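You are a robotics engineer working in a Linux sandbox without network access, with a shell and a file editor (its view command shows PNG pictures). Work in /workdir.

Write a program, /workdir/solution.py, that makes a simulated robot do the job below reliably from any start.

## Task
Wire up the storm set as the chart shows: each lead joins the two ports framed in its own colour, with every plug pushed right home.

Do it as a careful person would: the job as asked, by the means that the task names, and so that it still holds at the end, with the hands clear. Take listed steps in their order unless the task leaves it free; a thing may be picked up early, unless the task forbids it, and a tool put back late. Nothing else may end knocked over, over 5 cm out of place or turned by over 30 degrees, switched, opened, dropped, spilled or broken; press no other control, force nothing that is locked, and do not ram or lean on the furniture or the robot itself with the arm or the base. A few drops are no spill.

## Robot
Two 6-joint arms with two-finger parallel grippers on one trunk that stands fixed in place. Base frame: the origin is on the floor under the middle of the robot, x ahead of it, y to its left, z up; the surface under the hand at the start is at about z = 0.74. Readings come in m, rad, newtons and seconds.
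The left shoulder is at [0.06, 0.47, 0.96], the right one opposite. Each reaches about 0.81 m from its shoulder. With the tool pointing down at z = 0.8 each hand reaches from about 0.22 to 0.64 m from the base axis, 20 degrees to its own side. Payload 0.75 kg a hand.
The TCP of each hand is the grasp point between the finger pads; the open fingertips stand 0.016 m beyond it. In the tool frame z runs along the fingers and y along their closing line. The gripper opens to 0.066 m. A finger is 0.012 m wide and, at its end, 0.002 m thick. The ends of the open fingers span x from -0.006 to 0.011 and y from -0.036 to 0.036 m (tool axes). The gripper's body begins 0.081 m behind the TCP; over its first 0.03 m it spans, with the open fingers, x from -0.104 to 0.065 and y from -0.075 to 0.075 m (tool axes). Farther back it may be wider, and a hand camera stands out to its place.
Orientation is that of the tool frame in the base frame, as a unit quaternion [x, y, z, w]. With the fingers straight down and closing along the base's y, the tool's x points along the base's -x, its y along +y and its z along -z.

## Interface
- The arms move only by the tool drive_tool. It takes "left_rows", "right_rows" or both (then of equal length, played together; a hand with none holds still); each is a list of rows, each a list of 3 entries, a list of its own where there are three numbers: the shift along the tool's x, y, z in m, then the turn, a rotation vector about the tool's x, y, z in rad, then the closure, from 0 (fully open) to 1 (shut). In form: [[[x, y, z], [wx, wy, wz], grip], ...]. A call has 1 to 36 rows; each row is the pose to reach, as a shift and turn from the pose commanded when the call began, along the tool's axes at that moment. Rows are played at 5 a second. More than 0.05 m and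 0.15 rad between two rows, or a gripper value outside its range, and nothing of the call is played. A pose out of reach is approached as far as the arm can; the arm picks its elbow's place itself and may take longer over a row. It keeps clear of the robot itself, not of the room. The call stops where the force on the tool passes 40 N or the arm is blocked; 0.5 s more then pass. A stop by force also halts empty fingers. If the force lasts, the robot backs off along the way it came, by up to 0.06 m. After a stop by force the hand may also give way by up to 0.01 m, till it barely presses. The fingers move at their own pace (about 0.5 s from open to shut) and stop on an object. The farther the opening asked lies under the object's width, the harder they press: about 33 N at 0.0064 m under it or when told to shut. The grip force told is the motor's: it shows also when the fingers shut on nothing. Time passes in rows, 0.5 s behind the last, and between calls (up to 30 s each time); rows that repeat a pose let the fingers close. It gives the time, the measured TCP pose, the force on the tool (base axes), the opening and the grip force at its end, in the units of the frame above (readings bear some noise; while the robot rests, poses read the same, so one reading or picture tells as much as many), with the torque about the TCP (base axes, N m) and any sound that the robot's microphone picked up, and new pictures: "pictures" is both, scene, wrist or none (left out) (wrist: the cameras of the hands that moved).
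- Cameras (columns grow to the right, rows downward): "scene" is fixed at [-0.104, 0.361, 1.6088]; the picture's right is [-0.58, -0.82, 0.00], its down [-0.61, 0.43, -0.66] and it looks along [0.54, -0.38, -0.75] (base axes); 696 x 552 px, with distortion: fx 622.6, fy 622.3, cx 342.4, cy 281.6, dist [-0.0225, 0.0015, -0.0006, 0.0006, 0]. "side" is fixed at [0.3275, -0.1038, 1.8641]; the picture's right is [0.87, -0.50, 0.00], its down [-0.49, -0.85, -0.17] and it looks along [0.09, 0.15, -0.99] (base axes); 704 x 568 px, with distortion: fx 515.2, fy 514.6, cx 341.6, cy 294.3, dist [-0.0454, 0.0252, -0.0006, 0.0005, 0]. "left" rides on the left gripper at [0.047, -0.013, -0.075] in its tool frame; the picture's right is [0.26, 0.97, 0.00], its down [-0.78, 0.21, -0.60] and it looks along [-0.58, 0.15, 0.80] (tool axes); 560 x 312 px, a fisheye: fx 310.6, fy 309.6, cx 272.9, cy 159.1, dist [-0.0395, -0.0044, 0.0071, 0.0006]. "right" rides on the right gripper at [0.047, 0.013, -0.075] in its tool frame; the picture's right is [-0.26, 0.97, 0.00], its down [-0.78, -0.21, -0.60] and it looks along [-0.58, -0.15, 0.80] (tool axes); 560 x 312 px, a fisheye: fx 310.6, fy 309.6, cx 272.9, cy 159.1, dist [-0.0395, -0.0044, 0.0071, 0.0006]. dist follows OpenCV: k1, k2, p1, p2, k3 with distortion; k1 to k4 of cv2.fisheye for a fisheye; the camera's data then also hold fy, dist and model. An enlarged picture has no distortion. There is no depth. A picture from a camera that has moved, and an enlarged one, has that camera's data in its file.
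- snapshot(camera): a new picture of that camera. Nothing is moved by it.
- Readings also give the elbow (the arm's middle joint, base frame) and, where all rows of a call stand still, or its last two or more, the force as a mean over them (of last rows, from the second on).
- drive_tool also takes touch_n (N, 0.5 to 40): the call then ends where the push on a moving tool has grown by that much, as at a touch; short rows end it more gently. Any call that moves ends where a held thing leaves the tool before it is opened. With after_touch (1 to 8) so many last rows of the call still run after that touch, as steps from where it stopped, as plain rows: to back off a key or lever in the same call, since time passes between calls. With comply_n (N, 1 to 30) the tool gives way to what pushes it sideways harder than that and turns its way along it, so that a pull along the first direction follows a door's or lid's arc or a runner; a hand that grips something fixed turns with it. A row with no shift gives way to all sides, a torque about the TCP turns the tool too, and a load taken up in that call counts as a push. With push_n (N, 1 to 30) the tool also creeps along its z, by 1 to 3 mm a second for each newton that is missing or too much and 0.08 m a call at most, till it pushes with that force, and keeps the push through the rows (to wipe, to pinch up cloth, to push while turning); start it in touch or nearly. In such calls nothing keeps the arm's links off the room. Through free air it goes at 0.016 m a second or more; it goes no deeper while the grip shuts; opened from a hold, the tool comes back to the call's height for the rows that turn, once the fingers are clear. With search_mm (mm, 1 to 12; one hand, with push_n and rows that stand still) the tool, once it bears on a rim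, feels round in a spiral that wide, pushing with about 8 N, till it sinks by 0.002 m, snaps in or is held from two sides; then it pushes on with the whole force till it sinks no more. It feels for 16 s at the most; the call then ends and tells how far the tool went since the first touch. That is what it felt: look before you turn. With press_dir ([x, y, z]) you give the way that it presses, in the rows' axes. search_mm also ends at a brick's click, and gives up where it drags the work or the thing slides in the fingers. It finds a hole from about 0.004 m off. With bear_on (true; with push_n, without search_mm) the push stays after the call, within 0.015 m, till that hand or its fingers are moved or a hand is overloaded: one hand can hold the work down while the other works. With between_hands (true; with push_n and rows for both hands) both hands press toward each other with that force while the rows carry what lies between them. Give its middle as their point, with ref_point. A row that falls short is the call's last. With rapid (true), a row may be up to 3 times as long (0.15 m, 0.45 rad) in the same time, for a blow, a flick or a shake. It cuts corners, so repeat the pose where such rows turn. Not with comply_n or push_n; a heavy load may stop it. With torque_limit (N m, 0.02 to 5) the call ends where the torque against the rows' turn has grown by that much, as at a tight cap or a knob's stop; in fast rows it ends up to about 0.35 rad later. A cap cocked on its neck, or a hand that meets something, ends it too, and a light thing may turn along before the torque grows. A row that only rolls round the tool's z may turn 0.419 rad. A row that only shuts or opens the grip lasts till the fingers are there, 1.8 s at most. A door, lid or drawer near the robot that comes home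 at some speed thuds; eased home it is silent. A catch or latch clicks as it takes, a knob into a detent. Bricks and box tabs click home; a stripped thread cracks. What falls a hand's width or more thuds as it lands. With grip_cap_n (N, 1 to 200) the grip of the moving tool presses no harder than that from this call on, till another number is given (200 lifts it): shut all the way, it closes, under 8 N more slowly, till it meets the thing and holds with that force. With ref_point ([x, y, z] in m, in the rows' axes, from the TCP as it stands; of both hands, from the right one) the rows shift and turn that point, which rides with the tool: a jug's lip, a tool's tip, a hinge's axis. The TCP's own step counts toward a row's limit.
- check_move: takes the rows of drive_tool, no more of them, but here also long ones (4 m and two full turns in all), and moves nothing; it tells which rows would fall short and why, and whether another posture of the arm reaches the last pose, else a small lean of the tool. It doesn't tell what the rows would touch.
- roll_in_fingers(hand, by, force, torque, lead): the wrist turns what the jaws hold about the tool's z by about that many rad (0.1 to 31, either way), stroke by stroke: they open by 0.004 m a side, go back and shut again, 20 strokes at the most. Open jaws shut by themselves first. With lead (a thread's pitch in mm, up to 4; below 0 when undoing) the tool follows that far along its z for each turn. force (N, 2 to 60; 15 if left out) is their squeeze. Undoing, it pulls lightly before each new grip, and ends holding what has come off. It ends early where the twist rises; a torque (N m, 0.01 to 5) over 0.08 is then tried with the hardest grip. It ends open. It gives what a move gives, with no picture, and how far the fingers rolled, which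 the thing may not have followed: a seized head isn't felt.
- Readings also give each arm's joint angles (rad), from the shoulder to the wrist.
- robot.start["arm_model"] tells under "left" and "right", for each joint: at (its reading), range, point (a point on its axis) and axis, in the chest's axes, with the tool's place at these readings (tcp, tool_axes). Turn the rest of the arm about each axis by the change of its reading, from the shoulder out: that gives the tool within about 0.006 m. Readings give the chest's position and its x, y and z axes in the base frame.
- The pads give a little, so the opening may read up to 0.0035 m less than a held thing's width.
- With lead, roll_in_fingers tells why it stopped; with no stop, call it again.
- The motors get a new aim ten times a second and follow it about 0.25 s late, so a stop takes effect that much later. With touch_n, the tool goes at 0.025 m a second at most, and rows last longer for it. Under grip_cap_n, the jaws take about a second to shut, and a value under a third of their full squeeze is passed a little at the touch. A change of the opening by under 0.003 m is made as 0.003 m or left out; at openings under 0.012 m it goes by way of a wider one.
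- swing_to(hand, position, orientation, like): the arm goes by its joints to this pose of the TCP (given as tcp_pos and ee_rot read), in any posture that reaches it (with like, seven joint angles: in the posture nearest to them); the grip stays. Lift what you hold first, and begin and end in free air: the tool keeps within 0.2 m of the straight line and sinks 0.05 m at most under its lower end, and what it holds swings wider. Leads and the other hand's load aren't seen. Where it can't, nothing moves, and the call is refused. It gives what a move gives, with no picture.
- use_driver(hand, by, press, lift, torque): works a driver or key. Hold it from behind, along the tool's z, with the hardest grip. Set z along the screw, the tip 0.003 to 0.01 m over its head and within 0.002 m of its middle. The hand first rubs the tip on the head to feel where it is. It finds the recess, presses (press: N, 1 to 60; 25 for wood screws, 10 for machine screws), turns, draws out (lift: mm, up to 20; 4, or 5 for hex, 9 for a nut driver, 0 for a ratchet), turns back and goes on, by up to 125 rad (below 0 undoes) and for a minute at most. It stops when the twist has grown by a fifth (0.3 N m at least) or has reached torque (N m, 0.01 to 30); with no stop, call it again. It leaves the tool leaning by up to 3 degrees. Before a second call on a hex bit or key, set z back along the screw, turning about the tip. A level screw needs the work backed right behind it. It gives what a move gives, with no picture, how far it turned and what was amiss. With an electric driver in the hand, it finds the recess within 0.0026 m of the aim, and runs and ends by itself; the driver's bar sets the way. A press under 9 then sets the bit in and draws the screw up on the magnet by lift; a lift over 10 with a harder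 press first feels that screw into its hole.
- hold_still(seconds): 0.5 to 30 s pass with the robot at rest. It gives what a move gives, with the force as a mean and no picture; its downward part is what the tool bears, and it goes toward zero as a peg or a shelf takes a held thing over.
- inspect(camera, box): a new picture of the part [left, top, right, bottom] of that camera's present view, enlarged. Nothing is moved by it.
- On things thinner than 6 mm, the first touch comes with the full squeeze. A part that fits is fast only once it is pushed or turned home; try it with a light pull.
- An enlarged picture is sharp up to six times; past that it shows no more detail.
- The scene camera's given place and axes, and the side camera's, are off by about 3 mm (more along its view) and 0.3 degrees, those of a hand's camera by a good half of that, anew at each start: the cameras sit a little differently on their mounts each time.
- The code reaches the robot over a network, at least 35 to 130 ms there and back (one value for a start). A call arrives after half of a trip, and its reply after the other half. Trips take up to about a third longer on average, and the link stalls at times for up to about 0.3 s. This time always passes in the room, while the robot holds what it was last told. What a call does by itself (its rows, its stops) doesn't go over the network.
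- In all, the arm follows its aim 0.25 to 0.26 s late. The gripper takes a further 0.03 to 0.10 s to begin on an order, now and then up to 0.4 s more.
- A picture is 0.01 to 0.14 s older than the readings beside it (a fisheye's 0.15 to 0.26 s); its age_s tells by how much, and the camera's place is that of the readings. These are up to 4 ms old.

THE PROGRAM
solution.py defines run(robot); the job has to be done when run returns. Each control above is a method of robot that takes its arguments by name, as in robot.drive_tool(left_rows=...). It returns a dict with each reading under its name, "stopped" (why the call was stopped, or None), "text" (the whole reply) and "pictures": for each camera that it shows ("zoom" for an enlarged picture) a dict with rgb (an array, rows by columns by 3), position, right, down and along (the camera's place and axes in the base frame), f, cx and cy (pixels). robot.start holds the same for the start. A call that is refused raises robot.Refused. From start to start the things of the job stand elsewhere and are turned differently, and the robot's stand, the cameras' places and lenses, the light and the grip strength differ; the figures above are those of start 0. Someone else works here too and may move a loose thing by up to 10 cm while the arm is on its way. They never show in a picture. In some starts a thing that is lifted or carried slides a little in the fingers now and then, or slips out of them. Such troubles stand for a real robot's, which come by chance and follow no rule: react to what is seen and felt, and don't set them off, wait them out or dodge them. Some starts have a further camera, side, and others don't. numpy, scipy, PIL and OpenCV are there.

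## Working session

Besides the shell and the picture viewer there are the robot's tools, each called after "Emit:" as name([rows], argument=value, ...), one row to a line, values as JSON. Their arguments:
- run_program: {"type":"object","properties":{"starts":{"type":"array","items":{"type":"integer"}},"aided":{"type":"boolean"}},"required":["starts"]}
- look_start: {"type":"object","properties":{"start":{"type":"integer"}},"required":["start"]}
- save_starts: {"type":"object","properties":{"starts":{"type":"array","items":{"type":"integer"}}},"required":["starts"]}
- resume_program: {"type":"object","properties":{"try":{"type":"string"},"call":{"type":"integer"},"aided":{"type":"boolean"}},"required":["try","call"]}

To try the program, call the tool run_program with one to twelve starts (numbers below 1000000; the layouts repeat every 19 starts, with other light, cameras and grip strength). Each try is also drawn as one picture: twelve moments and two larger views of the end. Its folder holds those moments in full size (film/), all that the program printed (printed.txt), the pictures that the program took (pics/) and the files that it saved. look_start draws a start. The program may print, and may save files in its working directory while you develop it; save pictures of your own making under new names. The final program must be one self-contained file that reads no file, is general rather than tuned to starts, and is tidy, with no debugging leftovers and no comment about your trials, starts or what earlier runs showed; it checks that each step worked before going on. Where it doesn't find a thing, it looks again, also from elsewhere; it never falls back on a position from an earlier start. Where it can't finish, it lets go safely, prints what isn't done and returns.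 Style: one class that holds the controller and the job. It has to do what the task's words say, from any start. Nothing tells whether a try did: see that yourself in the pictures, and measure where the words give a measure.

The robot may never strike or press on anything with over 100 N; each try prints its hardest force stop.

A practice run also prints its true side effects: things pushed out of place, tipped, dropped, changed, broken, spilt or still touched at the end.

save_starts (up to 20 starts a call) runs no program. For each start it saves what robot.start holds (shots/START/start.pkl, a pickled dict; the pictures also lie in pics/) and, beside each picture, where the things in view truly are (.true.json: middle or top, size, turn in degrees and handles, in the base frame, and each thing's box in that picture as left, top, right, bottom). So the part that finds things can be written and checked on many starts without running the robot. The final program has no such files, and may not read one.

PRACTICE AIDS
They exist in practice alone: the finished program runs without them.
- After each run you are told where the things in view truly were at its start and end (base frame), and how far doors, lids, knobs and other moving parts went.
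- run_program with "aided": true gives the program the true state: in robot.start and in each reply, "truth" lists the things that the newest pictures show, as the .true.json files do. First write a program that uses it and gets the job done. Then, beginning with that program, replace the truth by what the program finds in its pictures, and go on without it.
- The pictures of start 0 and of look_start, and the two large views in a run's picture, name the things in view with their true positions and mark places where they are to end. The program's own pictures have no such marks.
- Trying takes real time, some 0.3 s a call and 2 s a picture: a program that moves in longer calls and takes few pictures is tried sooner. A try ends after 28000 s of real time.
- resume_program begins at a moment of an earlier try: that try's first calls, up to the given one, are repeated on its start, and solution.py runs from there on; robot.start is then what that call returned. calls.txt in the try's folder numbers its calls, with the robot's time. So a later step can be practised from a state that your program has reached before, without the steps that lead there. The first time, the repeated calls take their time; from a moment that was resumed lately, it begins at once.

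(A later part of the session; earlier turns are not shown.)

```bash
cd /workdir; cat src/d_arms.py src/e_survey.py
```

```text
class StormSet:
    """The controller of both arms and the job that they do."""

    def __init__(self, robot):
        self.robot = robot
        self.reading = robot.start
        self.arms = {}
        for hand, side in SIDES.items():
            p, R = self.read_pose(hand)
            picture = robot.start["pictures"][hand]
            camera_p, camera_R = camera_pose(picture)
            self.arms[hand] = Record(side=side, command=(p, R), adrift=True, opening=FULL_OPENING, lens=picture,
                                     mount=(R.T @ (camera_p - p), R.T @ camera_R), errors=np.zeros(12),
                                     bias=np.zeros(6))
        self.row = None
        self.table = TABLE_HEIGHT
        self.ports = []
        self.sightings = []
        self.plugs = []
        self.spans = {}
        self.grid = self.clutter = None

    # ------------------------------------------------------------ moving the arms

    def read_pose(self, hand):
        return (np.array(self.reading[hand + "_tcp_pos"], float),
                Rotation.from_quat(self.reading[hand + "_ee_rot"]).as_matrix())

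    def joints(self, hand):
        """An arm's joint angles, with the calibrated errors of their readings taken out."""
        arm = self.arms[hand]
        return inverse(arm.side, *self.read_pose(hand)) + arm.errors[:6]

    def pose(self, hand):
        return forward(SIDES[hand], self.joints(hand))

    def grip_width(self, hand):
        return self.reading[hand + "_gripper_width"]

    def swing(self, hand, position, axes):
        """Go to a pose in free air, which also makes sure of what the arm is commanded to."""
        arm = self.arms[hand]
        q = inverse(arm.side, position, axes) - arm.errors[:6]
        p, R = forward(arm.side, q)
        self.reading = self.robot.swing_to(hand=hand, position=p.tolist(), like=np.insert(q, 2, 0).tolist(),
                                           orientation=Rotation.from_matrix(R).as_quat().tolist())
        arm.command, arm.adrift = (p, R), False
        self.check_stop([hand])

    def check_stop(self, hands):
        if self.reading["stopped"]:
            for hand in hands:
                self.arms[hand].command, self.arms[hand].adrift = self.read_pose(hand), True
            raise RuntimeError(self.reading["stopped"])

    def play(self, commands, hold=0):
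        """Send each hand through its commanded poses, and rest at the last for `hold` rows."""
        count = max(map(len, commands.values())) + hold
        for first in range(0, count, 36):
            rows = {}
            for hand, poses in commands.items():
                arm = self.arms[hand]
                part = [poses[min(i, len(poses) - 1)] for i in range(first, min(first + 36, count))]
                here, axes = arm.command
                rows[hand + "_rows"] = [[(axes.T @ (p - here)).tolist(), turn_between(axes, R).tolist(),
                                         1 - arm.opening / FULL_OPENING] for p, R in part]
            self.reading = self.robot.drive_tool(**rows)
            for hand, poses in commands.items():
                self.arms[hand].command = poses[min(first + 35, len(poses) - 1)]
            self.check_stop(commands)

    def commands_for(self, hand, path, force=None):
        """The poses to command so that the soft joints really follow a path, pushing with a force."""
        arm = self.arms[hand]
        before, last = self.joints(hand), inverse(arm.side, *arm.command)
        poses = [arm.command]
        for q in path:
            sag, friction = joint_lag(arm.side, q)
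            aim = q - arm.errors[:6] - arm.bias - sag + friction * np.clip((q - before) * len(path) / 0.002, -1, 1)
            if force is not None:
                aim += jacobian(arm.side, q).T @ force / JOINT_STIFFNESS
            for parts in range(1, 100):
                steps = [forward(arm.side, between) for between in np.linspace(last, aim, parts + 1)[1:]]
                if all(length(b[0] - a[0]) < 0.049 and length(turn_between(a[1], b[1])) < 0.147
                       for a, b in zip(poses[-1:] + steps, steps)):
                    break
            poses += steps
            before, last = q, aim
        return poses[1:]

    def follow(self, paths, hold=0, force=None):
        """Follow joint paths; in free air, what is left over corrects the next command."""
        starts = {hand: self.joints(hand) for hand in paths}
        self.play({hand: self.commands_for(hand, path, force) for hand, path in paths.items()}, hold)
        if force is None:
            for hand, path in paths.items():
                arm, q = self.arms[hand], self.joints(hand)
                arm.bias = np.clip(arm.bias + 0.5 * (q - path[-1]) * (abs(q - starts[hand]) > 0.004), -0.008, 0.008)

    def move(self, hand, position, axes, pace=0.02, hold=0, force=None):
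        """Move the TCP in a straight line, by `pace` a row at most."""
        here, now = self.pose(hand)
        spin = turn_between(now, axes)
        count = int(max(length(position - here) / pace, length(spin) / 0.08)) + 1
        path = [inverse(SIDES[hand], here + (position - here) * share, now @ turn(spin * share))
                for share in np.arange(1, count + 1) / count]
        self.follow({hand: path}, hold, force)

    def set_fingers(self, hand, opening):
        self.arms[hand].opening = opening
        self.play({hand: [self.arms[hand].command]}, hold=1)

    def route(self, hand, position, axes):
        """A joint path to a pose that keeps the TCP near the straight line and the hand in free air."""
        arm = self.arms[hand]
        shape = hand_points(max(arm.opening, self.grip_width(hand)))
        ends = [self.joints(hand), inverse(arm.side, position, axes)]
        poses = [forward(arm.side, q) for q in ends]

        def gaps(p, R):
            points = shape @ R.T + p
            floor = np.where(points[:, 0] < STAND_FRONT, STAND_TOP - 0.03, self.table)
            return np.array([self.distance_to_row(points).min(), (points[:, 2] - floor).min()])

        at_ends, path = [gaps(*pose) for pose in poses], [ends[0]]
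        for share in np.linspace(0, 1, 25)[1:-1]:
            wanted = np.min([[0.02, 0.06], at_ends[0] + 0.2 * share, at_ends[1] + 0.2 * (1 - share)], axis=0)
            on_line = poses[0][0] + (poses[1][0] - poses[0][0]) * share
            q = ends[0] + (ends[1] - ends[0]) * share
            for _ in range(5):
                p, R = forward(arm.side, q)
                back, up = np.maximum(wanted - gaps(on_line, R), 0)
                slopes = jacobian(arm.side, q, 3)
                q[:3] += np.linalg.solve(slopes.T @ slopes + 1e-3 * np.eye(3),
                                         slopes.T @ (on_line - back * X + up * Z - p))
                q[:3] = np.clip(q[:3], JOINT_LOW[:3], JOINT_HIGH[:3])
            path.append(q)
        path = np.array(path + [ends[1]])
        poses = [forward(arm.side, q) for q in path]
        rows = np.r_[0, np.cumsum([max(length(b[0] - a[0]) / 0.036, length(turn_between(a[1], b[1])) / 0.125,
                                       abs(step).max() / 0.18, 1e-6)
                                   for a, b, step in zip(poses, poses[1:], np.diff(path, axis=0))])]
        stations = np.linspace(0, rows[-1], int(rows[-1]) + 2)[1:]
        return np.array([np.interp(stations, rows, joint) for joint in path.T]).T

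    def travel(self, goals, hold=2):
        """Take each hand through free air to its goal, and check that it got there."""
        for attempt in range(2):
            for hand in goals:
                if self.arms[hand].adrift:
                    p, R = self.pose(hand)
                    self.swing(hand, p + 0.015 * Z, R)
            self.follow({hand: self.route(hand, *goal) for hand, goal in goals.items()}, hold)
            for hand, (position, axes) in goals.items():
                p, R = self.pose(hand)
                self.arms[hand].adrift = length(p - position) > 0.009 or length(turn_between(R, axes)) > 0.06
            if not any(self.arms[hand].adrift for hand in goals):
                return
        raise RuntimeError("an arm did not get where it was sent")

    # ------------------------------------------------------------ where a hand can be

    def distance_to_row(self, points):
        return (self.row.p - points) @ self.row.R[:, 0]

    def strain(self, hand, position, axes):
        """How near a pose brings an arm to its limits: 0 is at ease, infinite is beyond them."""
        arm = self.arms[hand]
        q = inverse(arm.side, position, axes)
        room = np.minimum(q - arm.errors[:6] - JOINT_LOW, JOINT_HIGH - q + arm.errors[:6])
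        return np.inf if room.min() < 0 else np.sum(np.clip(1 - room / JOINT_COMFORT, 0, 1) ** 2)

    # ------------------------------------------------------------ looking

    def place_camera(self, hand, q, errors):
        """Where a hand's camera is when its arm's joints read q."""
        p, R = forward(SIDES[hand], q + errors[:6])
        mount_p, mount_R = self.arms[hand].mount
        return moved(p + R @ mount_p, R @ mount_R, errors[6:])

    def look(self, hand, target=None, radius=None):
        """An enlarged picture from a hand's camera: of all between the fingers, or round a target."""
        arm = self.arms[hand]
        height, width = arm.lens["rgb"].shape[:2]
        centre, half = np.array([arm.lens["cx"], arm.lens["cy"]]), height // 2 - 2
        if target is not None:
            p, R = self.place_camera(hand, self.joints(hand) - arm.errors[:6], arm.errors)
            sight = (target - p) @ R
            aside = max(length(sight[:2]), 1e-9)
            centre = centre + arm.lens["f"] * np.arctan2(aside, sight[2]) * sight[:2] / aside
            half = int(np.clip(arm.lens["f"] * np.arctan2(radius, length(sight)), 40, half))
        left, top = np.clip(centre - half, 0, [width - 2 * half, height - 2 * half]).astype(int).tolist()
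        picture = self.robot.inspect(camera=hand, box=[left, top, left + 2 * half, top + 2 * half])["pictures"]["zoom"]
        p, R = camera_pose(picture)
        axes = R @ arm.mount[1].T
        view = Record(hand=hand, rgb=picture["rgb"], f=picture["f"], c=np.array([picture["cx"], picture["cy"]]),
                      q=inverse(arm.side, p - axes @ arm.mount[0], axes), opening=self.grip_width(hand))
        return self.placed(view)

    def placed(self, view):
        view.p, view.R = self.place_camera(view.hand, view.q, self.arms[view.hand].errors)
        return view

    def overhead(self, hand, y):
        """The pose from which a hand sees the table round y, from its front edge to the devices."""
        x = max(self.row.p[0] - 0.2, STAND_FRONT + 0.075)
        tilt = np.arctan2(self.row.p[0] - 0.06 - x, 0.27) - np.radians(36)
        return np.array([x, y - 0.035 * SIDES[hand], self.table + 0.2]), hand_axes(0, tilt)

    def parked(self, hand):
        return self.overhead(hand, 0.46 * SIDES[hand])

    def sweep(self, shift=0.0):
        """Pictures of the whole table."""
        views = []
        for left, right in ((0.09, -0.46), (0.275, -0.275), (0.46, -0.09)):
            self.arms["left"].opening = self.arms["right"].opening = FULL_OPENING
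            self.travel({"left": self.overhead("left", left + shift), "right": self.overhead("right", right - shift)})
            views += [self.look(hand) for hand in SIDES]
        return views

    # ------------------------------------------------------------ finding the ports

    def note_frames(self, view):
        for frame in find_frames(view):
            if self.row and abs(self.distance_to_row(frame.p)) > 0.06:
                continue
            port = next((port for port in self.ports
                         if port.colour == frame.colour and abs(port.p[1] - frame.p[1]) < 0.045), None)
            if port is None:
                port = Record(colour=frame.colour, p=frame.p, R=np.eye(3), kind=None, face=None, filled=False,
                              failures=0)
                self.ports.append(port)
            self.sightings.append(Record(view=view, port=port, corners=frame.corners))

    def calibrate(self):
        """Find the errors of the joints' readings and of the cameras' mounts together with the ports' places.

        All frames lie in one upright plane at one height, and must look so from every posture.
        """
        def unpack(x):
            axes = about_z(x[26])
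            return {"left": x[:12], "right": x[12:24]}, Record(p=np.array([x[24], 0, x[25]]), R=axes), x[27:]

        def misses(x):
            errors, row, places = unpack(x)
            places = {id(port): place for port, place in zip(self.ports, places)}
            cameras, result = {}, [(x[:27] - expected) / spread]
            for seen in self.sightings:
                view = seen.view
                if id(view) not in cameras:
                    p, R = self.place_camera(view.hand, view.q, errors[view.hand])
                    cameras[id(view)] = Record(p=p, R=R, f=view.f, c=view.c)
                corners = (FRAME_CORNERS + places[id(seen.port)] * Y) @ row.R.T + row.p
                miss = project(cameras[id(view)], corners) - seen.corners
                result += [miss.mean(0) / (0.0025 * view.f), (miss - miss.mean(0)).ravel() / (0.2 + 0.0002 * view.f)]
            return np.concatenate(result)

        expected = np.r_[np.zeros(25), TABLE_HEIGHT + PORT_HEIGHT, 0]
        spread = np.r_[np.tile([0.02, 0.012, 0.012, 0.04, 0.04, 0.06] + [0.002] * 3 + [0.004] * 3, 2), 100, 0.002, 0.01]
        start = np.r_[self.arms["left"].errors, self.arms["right"].errors, self.row.p[[0, 2]], 0,
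                      [port.p[1] for port in self.ports]]
        fit = least_squares(misses, start, loss="soft_l1", x_scale=0.01, ftol=1e-4, max_nfev=25)
        errors, self.row, places = unpack(fit.x)
        self.table = self.row.p[2] - PORT_HEIGHT
        for hand, arm in self.arms.items():
            arm.errors = errors[hand]
        for port, place in zip(self.ports, places):
            port.p, port.R = self.row.p + place * self.row.R[:, 1], self.row.R

    def find_row(self):
        """Look ahead from well back until some frames show where the devices stand."""
        for y, height, tilt in ((0.17, 0.17, 15), (0.3, 0.15, 25), (0.12, 0.2, 0), (0.24, 0.13, 32)):
            for hand, side in SIDES.items():
                self.swing(hand, np.array([0.28, y * side, TABLE_HEIGHT + height]), hand_axes(0, np.radians(tilt)))
            self.play({hand: [arm.command] for hand, arm in self.arms.items()})
            for hand in SIDES:
                self.note_frames(self.look(hand))
            if len(self.ports) >= 2:
                face = np.median([port.p[0] for port in self.ports])
                self.row = Record(p=np.array([face, 0, TABLE_HEIGHT + PORT_HEIGHT]), R=np.eye(3))
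                return
        raise RuntimeError("no ports were found")

    def look_along_row(self, stations):
        """Look at the row from closer by; each station is a place along it and a heading."""
        for y, yaw in stations:
            self.travel({hand: (np.array([self.row.p[0] - 0.13, y * side, self.table + 0.12]),
                                hand_axes(np.radians(yaw) * side, np.radians(15))) for hand, side in SIDES.items()})
            for hand in SIDES:
                self.note_frames(self.look(hand))
        self.calibrate()

    def ways_in(self, port):
        """The hands and their axes with which a port can be reached, easiest first."""
        ways = []
        for hand in SIDES:
            for tilt in (40, 47):
                for roll in (0,) if port.kind != "round" else (0, -15, 15, -30, 30):
                    axes = port.R @ hand_axes(0, np.radians(tilt), np.radians(roll))
                    strain = max(self.strain(hand, port.p - back * port.R[:, 0] + 0.01 * Z, axes)
                                 for back in (0.018, 0.07))
                    if strain < np.inf:
                        ways.append(Record(hand=hand, tilt=np.radians(tilt), roll=np.radians(roll), axes=axes,
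                                           cost=strain + abs(roll) / 75 + (tilt - 40) / 25))
        return sorted(ways, key=lambda way: way.cost)

    def study_ports(self):
        """Look at each port from where its plug will come, to learn its kind and how its face looks."""
        visits = {hand: [] for hand in SIDES}
        for port in sorted(self.ports, key=lambda port: -port.p[1]):
            if port.face is None:
                poses = [(hand, port.p - 0.075 * X + 0.025 * Z, hand_axes(0, np.radians(tilt), np.radians(roll)))
                         for tilt, roll in ((40, 0), (35, 20), (35, -20), (10, 0)) for hand in SIDES]
                hand, *pose = min(poses, key=lambda pose: round(self.strain(*pose), 1))
                visits[hand].append((port, pose))
        close_ups = []
        while any(visits.values()):
            now = {hand: queue.pop(0) for hand, queue in visits.items() if queue}
            self.travel({hand: now[hand][1] if hand in now else self.parked(hand) for hand in SIDES})
            for hand, (port, _) in now.items():
                close_ups.append((port, self.look(hand, port.p, 0.048)))
                self.note_frames(close_ups[-1][1])
        self.calibrate()
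        for port, view in close_ups:
            for frame in find_frames(self.placed(view)):
                if frame.colour == port.colour and length(frame.p - port.p) < 0.005:
                    port.kind, port.face = port_kind(view, frame), learn_face(view, frame)

    def missing_colours(self, ports):
        return [colour for colour in COLOURS if sum(port.colour == colour for port in ports) != 2]

    def find_ports(self):
        """Find all ports and calibrate the arms on them; returns pictures of the table taken on the way."""
        self.find_row()
        views = self.sweep()
        for view in views:
            self.note_frames(view)
        self.look_along_row([(0.36, -40), (0.2, 45)])
        for stations in ([(0.14, -35), (0.26, 0), (0.42, 0)], [(0.2, -20), (0.34, 20)], []):
            self.study_ports()
            self.ports = [port for port in self.ports if port.face is not None]
            self.sightings = [seen for seen in self.sightings if seen.port.face is not None]
            if not stations or not self.missing_colours(self.ports):
                break
            self.look_along_row(stations)
        return [self.placed(view) for view in views]
```

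```bash
cd /workdir; cat dev/harness.py dev/run_survey.py dev/truth.py dev/mont.py dev/t1.py
```

```text
import pickle, time, traceback
np.set_printoptions(precision=4, suppress=True, linewidth=200)
class Tap:
    def __init__(s, robot): s._r=robot; s.start=robot.start; s.Refused=robot.Refused; s.log=[]; s.real=0; s.job=None
    def __getattr__(s, name):
        def call(**k):
            t=time.time(); o=getattr(s._r,name)(**k); s.real+=time.time()-t
            s.log.append(dict(call=(name,k),**{a:b for a,b in o.items() if a!='pictures'})); return o
        return call
VIEWS=[]; NOTES=open('notes.txt','w')
def note(*a): print(*a,file=NOTES,flush=True)
class Dev(StormSet):
    def look(s,*a,**k):
        v=StormSet.look(s,*a,**k); v.call=len(s.robot.log); v.truth=s.robot.log[-1].get('truth'); v.tag=traceback.extract_stack()[-2].name; v.target=a[1:]; v.tool=s.pose(v.hand); VIEWS.append(v); return v
    def calibrate(s):
        t=time.time(); StormSet.calibrate(s)
        note('calib',len(s.sightings),'row',s.row.p,'yaw %.2f'%np.degrees(s.row.R[1,0]),'%.1fs'%(time.time()-t))
        for h,a in s.arms.items(): note('   ',h,np.degrees(a.errors[:6]).round(1),(a.errors[6:9]*1e3).round(1),np.degrees(a.errors[9:]).round(2))
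        e=[(project(s.placed(Record(**vars(k.view))),FRAME_CORNERS@k.port.R.T+k.port.p)-k.corners).mean(0)/pixels_per_metre(k.view,k.port.p)*1e3 for k in s.sightings]
        note('    mm',length(np.array(e)).round(1)); note('    ',[(p.colour,round(float(p.p[1]),3)) for p in sorted(s.ports,key=lambda p:-p.p[1])])
def state(job): return {k:v for k,v in vars(job).items() if k!='robot'}
def dump(job,tap,t0):
    pickle.dump(dict(log=tap.log,views=VIEWS,state=state(job),start=tap.start),open('log.pkl','wb'))
    print('real %.0f robot-calls %.0f cpu %.0f calls %d pics %d'%(time.time()-t0,tap.real,time.process_time(),len(tap.log),len(VIEWS)))
def run(robot):
    t0=time.time(); tap=Tap(robot); job=Dev(tap)
    try:
        job.find_ports()
        print('face %.3f'%job.row.p[0],' '.join('%s%s%.0f'%(p.colour[0],p.kind[0],p.p[1]*1e3) for p in sorted(job.ports,key=lambda p:-p.p[1])))
        job.travel({h:job.parked(h) for h in SIDES})
    finally: dump(job,tap,t0)
import json,glob,numpy as np
def shot_truth(s):
    T={}
    for f in glob.glob(f'/workdir/shots/{s}/pics/*.true.json'):
        for t in json.load(open(f))['things'] or []: T[(t['name'],tuple(t['centre']))]=t
    return T
if __name__=='__main__':
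  for s in range(19):
    T=shot_truth(s); ch=[k[1][:2] for k in T if 'chart' in k[0]]
    print(s,ch,' '.join('%s%s(%.0f,%.0f,%.0f)'%(k[0][0],k[0].split()[1][0],k[1][0]*1e3,k[1][1]*1e3,(t['yaw']+270)%360-180) for k,t in sorted(T.items()) if 'plug' in k[0]))
import sys
from PIL import Image, ImageDraw
def mont(files,out,cols=3,scale=1.0,rot=True):
    ims=[]
    for f in files:
        im=Image.open(f).convert('RGB') if isinstance(f,str) else Image.fromarray(f)
        if rot and not (isinstance(f,str) and ('scene' in f or 'side' in f or 'film' in f)): im=im.rotate(180)
        if scale!=1: im=im.resize((int(im.width*scale),int(im.height*scale)),Image.LANCZOS)
        if isinstance(f,str): ImageDraw.Draw(im).text((3,3),f.split('/')[-1],fill=(255,255,0))
        ims.append(im)
    w=max(i.width for i in ims); rows=[ims[i:i+cols] for i in range(0,len(ims),cols)]
    M=Image.new('RGB',(w*cols,sum(max(i.height for i in r) for r in rows))); y=0
    for r in rows:
        for k,i in enumerate(r): M.paste(i,(k*w,y))
        y+=max(i.height for i in r)
    M.save(out)
if __name__=='__main__':
    mont(sys.argv[3:],'/workdir/v/m.png',int(sys.argv[1]),float(sys.argv[2]))
import sys,time; sys.path.insert(0,'/workdir/dev')
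import pickle
exec(open('/workdir/src/a_geometry.py').read()+open('/workdir/src/b_vision.py').read())
np.set_printoptions(precision=4,suppress=True,linewidth=170)
def V(d):
    p,R=camera_pose(d); return Record(rgb=d['rgb'],p=p,R=R,f=d['f'],c=np.array([d['cx'],d['cy']]))
L=pickle.load(open('/workdir/runs/002_start0/log.pkl','rb')); d=L[6]['pictures']['zoom']; print({k:v for k,v in d.items() if k!='rgb'})
v=V(d); t=time.time(); fs=find_frames(v); print(time.time()-t,[(f.colour,f.p,port_kind(v,f)) for f in fs])
f=min((f for f in fs if f.colour=='red'),key=lambda f:f.p[1]); face=learn_face(v,f); print(len(face.points))
port=Record(p=np.array([0.5227,0.2538,0.7796]),R=f.R,face=face)
for r in ('004','008'):
  L=pickle.load(open(f'/workdir/runs/{r}_start0/log.pkl','rb'))
  for o in L[1:]:
    if o['call'][0]=='inspect' and o['call'][1]['camera']=='left':
        v=V(o['pictures']['zoom']); t=time.time(); p,R=track_port(v,port); print(p,np.degrees(turn_between(np.eye(3),R)).round(2),'%.2f'%(time.time()-t))
L=pickle.load(open('/workdir/runs/009_start0/log.pkl','rb'))
for o in L[1:]:
    if o['call'][0]=='inspect':
        v=V(o['pictures']['zoom']); print([(f.colour,f.p,port_kind(v,f)) for f in find_frames(v)])
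from base import Kin
for h,s in SIDES.items():
    q=np.array([.3,.2,1.8,.5,.6,-1.]); print(forward(s,q)[0]-Kin(h).fk(q)[0],abs(forward(s,q)[1]-Kin(h).fk(q)[1]).max(),inverse(s,*forward(s,q)))
from base import hand_R
print(abs(hand_R(.3,.5,.2)-hand_axes(.3,.5,.2)).max())
print({k:v for k,v in L[0]['pictures']['left'].items() if k!='rgb'})
```

Emit:
run_program(starts=[0,2,5,7], aided=true)

```text
start 0: the program ran to its end; ended at 56 s after 55 calls; force stops 0; side effects: none; picture: runs/010_start0/film.png
truly, at the start (base frame, m): yellow lead middle [0.476, 0.256, 0.743]; yellow round plug middle [0.474, 0.404, 0.747], turned 1.0 degrees; yellow round plug middle [0.478, 0.108, 0.747], turned -179.0 degrees; red lead middle [0.326, 0.181, 0.743]; red round plug middle [0.343, 0.328, 0.747], turned -6.0 degrees; red round plug middle [0.31, 0.033, 0.747], turned 174.0 degrees; white lead middle [0.47, -0.193, 0.744]; white flat plug middle [0.428, -0.022, 0.747], turned 10.0 degrees; white round plug middle [0.497, -0.367, 0.747], turned 180.0 degrees; blue lead middle [0.467, -0.168, 0.743]; blue flat plug middle [0.494, 0.016, 0.747], turned -5.0 degrees; blue round plug middle [0.443, -0.352, 0.747], turned 178.0 degrees; green lead middle [0.356, -0.196, 0.743]; green flat plug middle [0.354, 0.007, 0.747], turned 0.0 degrees; green round plug middle [0.357, -0.399, 0.747], turned -180.0 degrees
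truly, at the end (base frame, m): yellow lead middle [0.476, 0.256, 0.743]; yellow round plug middle [0.474, 0.404, 0.747], turned 1.0 degrees; yellow round plug middle [0.478, 0.108, 0.747], turned -179.0 degrees; red lead middle [0.326, 0.181, 0.743]; red round plug middle [0.343, 0.328, 0.747], turned -6.0 degrees; red round plug middle [0.31, 0.033, 0.747], turned 174.0 degrees; white lead middle [0.47, -0.193, 0.744]; white flat plug middle [0.428, -0.022, 0.747], turned 10.0 degrees; white round plug middle [0.497, -0.367, 0.747], turned 180.0 degrees; blue lead middle [0.467, -0.168, 0.743]; blue flat plug middle [0.494, 0.016, 0.747], turned -5.0 degrees; blue round plug middle [0.443, -0.352, 0.747], turned 178.0 degrees; green lead middle [0.356, -0.196, 0.743]; green flat plug middle [0.354, 0.007, 0.747], turned 0.0 degrees; green round plug middle [0.357, -0.399, 0.747], turned -180.0 degrees
face 0.528 yr421 yr308 rr254 rr162 gf2 wr-103 br-208 gr-318
real 125 robot-calls 119 cpu 7 calls 55 pics 33

start 2: the program ran to its end; ended at 57 s after 54 calls; force stops 0; side effects: none; picture: runs/010_start2/film.png
truly, at the start (base frame, m): yellow lead middle [0.352, 0.19, 0.743]; yellow round plug middle [0.392, 0.333, 0.747], turned -15.0 degrees; yellow round plug middle [0.313, 0.047, 0.747], turned 165.0 degrees; red lead middle [0.482, 0.334, 0.743]; red round plug middle [0.508, 0.479, 0.747], turned -10.0 degrees; red round plug middle [0.456, 0.188, 0.747], turned 170.0 degrees; white lead middle [0.469, -0.181, 0.743]; white flat plug middle [0.468, -0.005, 0.747], turned 0.0 degrees; white round plug middle [0.47, -0.356, 0.747], turned -180.0 degrees; blue lead middle [0.415, -0.273, 0.743]; blue flat plug middle [0.365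, -0.093, 0.747], turned 18.0 degrees; blue round plug middle [0.457, -0.456, 0.747], turned -167.0 degrees; green lead middle [0.386, -0.222, 0.744]; green flat plug middle [0.418, -0.026, 0.747], turned -1.0 degrees; green round plug middle [0.353, -0.418, 0.747], turned 176.0 degrees
truly, at the end (base frame, m): yellow lead middle [0.352, 0.19, 0.743]; yellow round plug middle [0.392, 0.333, 0.747], turned -15.0 degrees; yellow round plug middle [0.313, 0.047, 0.747], turned 165.0 degrees; red lead middle [0.482, 0.334, 0.743]; red round plug middle [0.508, 0.479, 0.747], turned -10.0 degrees; red round plug middle [0.456, 0.188, 0.747], turned 170.0 degrees; white lead middle [0.469, -0.181, 0.743]; white flat plug middle [0.468, -0.005, 0.747], turned 0.0 degrees; white round plug middle [0.47, -0.356, 0.747], turned -180.0 degrees; blue lead middle [0.415, -0.273, 0.743]; blue flat plug middle [0.365, -0.093, 0.747], turned 18.0 degrees; blue round plug middle [0.457, -0.456, 0.747], turned -167.0 degrees; green lead middle [0.386, -0.222, 0.744]; green flat plug middle [0.418, -0.026, 0.747], turned -1.0 degrees; green round plug middle [0.353, -0.418, 0.747], turned 176.0 degrees
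face 0.523 yr363 yr250 rr196 rr103 bf-7 gf-57 wr-162 br-266 gr-377
real 121 robot-calls 116 cpu 7 calls 54 pics 33

start 5: the program ran to its end; ended at 63 s after 55 calls; force stops 0; side effects: none; picture: runs/010_start5/film.png
truly, at the start (base frame, m): yellow lead middle [0.328, 0.163, 0.743]; yellow round plug middle [0.329, 0.311, 0.747], turned 0.0 degrees; yellow round plug middle [0.327, 0.015, 0.747], turned 180.0 degrees; red lead middle [0.25, 0.117, 0.743]; red round plug middle [0.248, 0.265, 0.747], turned 1.0 degrees; red round plug middle [0.252, -0.032, 0.747], turned -179.0 degrees; white lead middle [0.358, -0.336, 0.743]; white flat plug middle [0.371, -0.161, 0.747], turned -4.0 degrees; white round plug middle [0.345, -0.511, 0.747], turned 176.0 degrees; blue lead middle [0.279, -0.318, 0.743]; blue flat plug middle [0.283, -0.13, 0.747], turned -1.0 degrees; blue round plug middle [0.275, -0.506, 0.747], turned 179.0 degrees; green lead middle [0.224, -0.25, 0.743]; green flat plug middle [0.217, -0.047, 0.747], turned 2.0 degrees; green round plug middle [0.231, -0.453, 0.747], turned -178.0 degrees; wiring chart middle [0.68, -0.05, 0.928], turned -94.0 degrees
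truly, at the end (base frame, m): yellow lead middle [0.328, 0.163, 0.743]; yellow round plug middle [0.329, 0.311, 0.747], turned 0.0 degrees; yellow round plug middle [0.327, 0.015, 0.747], turned 180.0 degrees; red lead middle [0.25, 0.117, 0.743]; red round plug middle [0.248, 0.265, 0.747], turned 1.0 degrees; red round plug middle [0.252, -0.032, 0.747], turned -179.0 degrees; white lead middle [0.358, -0.336, 0.743]; white flat plug middle [0.371, -0.161, 0.747], turned -4.0 degrees; white round plug middle [0.345, -0.511, 0.747], turned 176.0 degrees; blue lead middle [0.279, -0.318, 0.743]; blue flat plug middle [0.283, -0.13, 0.747], turned -1.0 degrees; blue round plug middle [0.275, -0.506, 0.747], turned 179.0 degrees; green lead middle [0.224, -0.25, 0.743]; green flat plug middle [0.217, -0.047, 0.747], turned 2.0 degrees; green round plug middle [0.231, -0.453, 0.747], turned -178.0 degrees
face 0.427 yr263 yr150 rr96 rr3 bf-106 gf-156 wr-261 br-365 gr-474
real 129 robot-calls 122 cpu 8 calls 55 pics 34

start 7: the program ran to its end; ended at 60 s after 56 calls; force stops 0; side effects: none; picture: runs/010_start7/film.png
truly, at the start (base frame, m): yellow lead middle [0.458, 0.34, 0.744]; yellow round plug middle [0.512, 0.475, 0.747], turned -19.0 degrees; yellow round plug middle [0.428, 0.194, 0.747], turned 164.0 degrees; red lead middle [0.341, 0.288, 0.743]; red round plug middle [0.354, 0.436, 0.747], turned -5.0 degrees; red round plug middle [0.328, 0.14, 0.747], turned 175.0 degrees; white lead middle [0.435, -0.102, 0.743]; white flat plug middle [0.427, 0.073, 0.747], turned 3.0 degrees; white round plug middle [0.444, -0.278, 0.747], turned -177.0 degrees; blue lead middle [0.345, -0.206, 0.743]; blue flat plug middle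 [0.343, -0.018, 0.747], turned 0.0 degrees; blue round plug middle [0.346, -0.395, 0.747], turned -180.0 degrees; green lead middle [0.389, -0.27, 0.743]; green flat plug middle [0.406, -0.068, 0.747], turned -5.0 degrees; green round plug middle [0.372, -0.473, 0.747], turned 175.0 degrees; wiring chart middle [0.727, 0.07, 0.928], turned -102.0 degrees
truly, at the end (base frame, m): yellow lead middle [0.458, 0.34, 0.744]; yellow round plug middle [0.512, 0.475, 0.747], turned -19.0 degrees; yellow round plug middle [0.428, 0.194, 0.747], turned 164.0 degrees; red lead middle [0.341, 0.288, 0.743]; red round plug middle [0.354, 0.436, 0.747], turned -5.0 degrees; red round plug middle [0.328, 0.14, 0.747], turned 175.0 degrees; white lead middle [0.435, -0.102, 0.743]; white flat plug middle [0.427, 0.073, 0.747], turned 3.0 degrees; white round plug middle [0.444, -0.278, 0.747], turned -177.0 degrees; blue lead middle [0.345, -0.206, 0.743]; blue flat plug middle [0.343, -0.018, 0.747], turned 0.0 degrees; blue round plug middle [0.346, -0.395, 0.747], turned -180.0 degrees; green lead middle [0.389, -0.27, 0.743]; green flat plug middle [0.406, -0.068, 0.747], turned -5.0 degrees; green round plug middle [0.372, -0.473, 0.747], turned 175.0 degrees
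face 0.474 yr363 yr251 rr197 rr104 bf-6 gf-57 wr-162 br-267 gr-377
real 132 robot-calls 125 cpu 7 calls 56 pics 34
```

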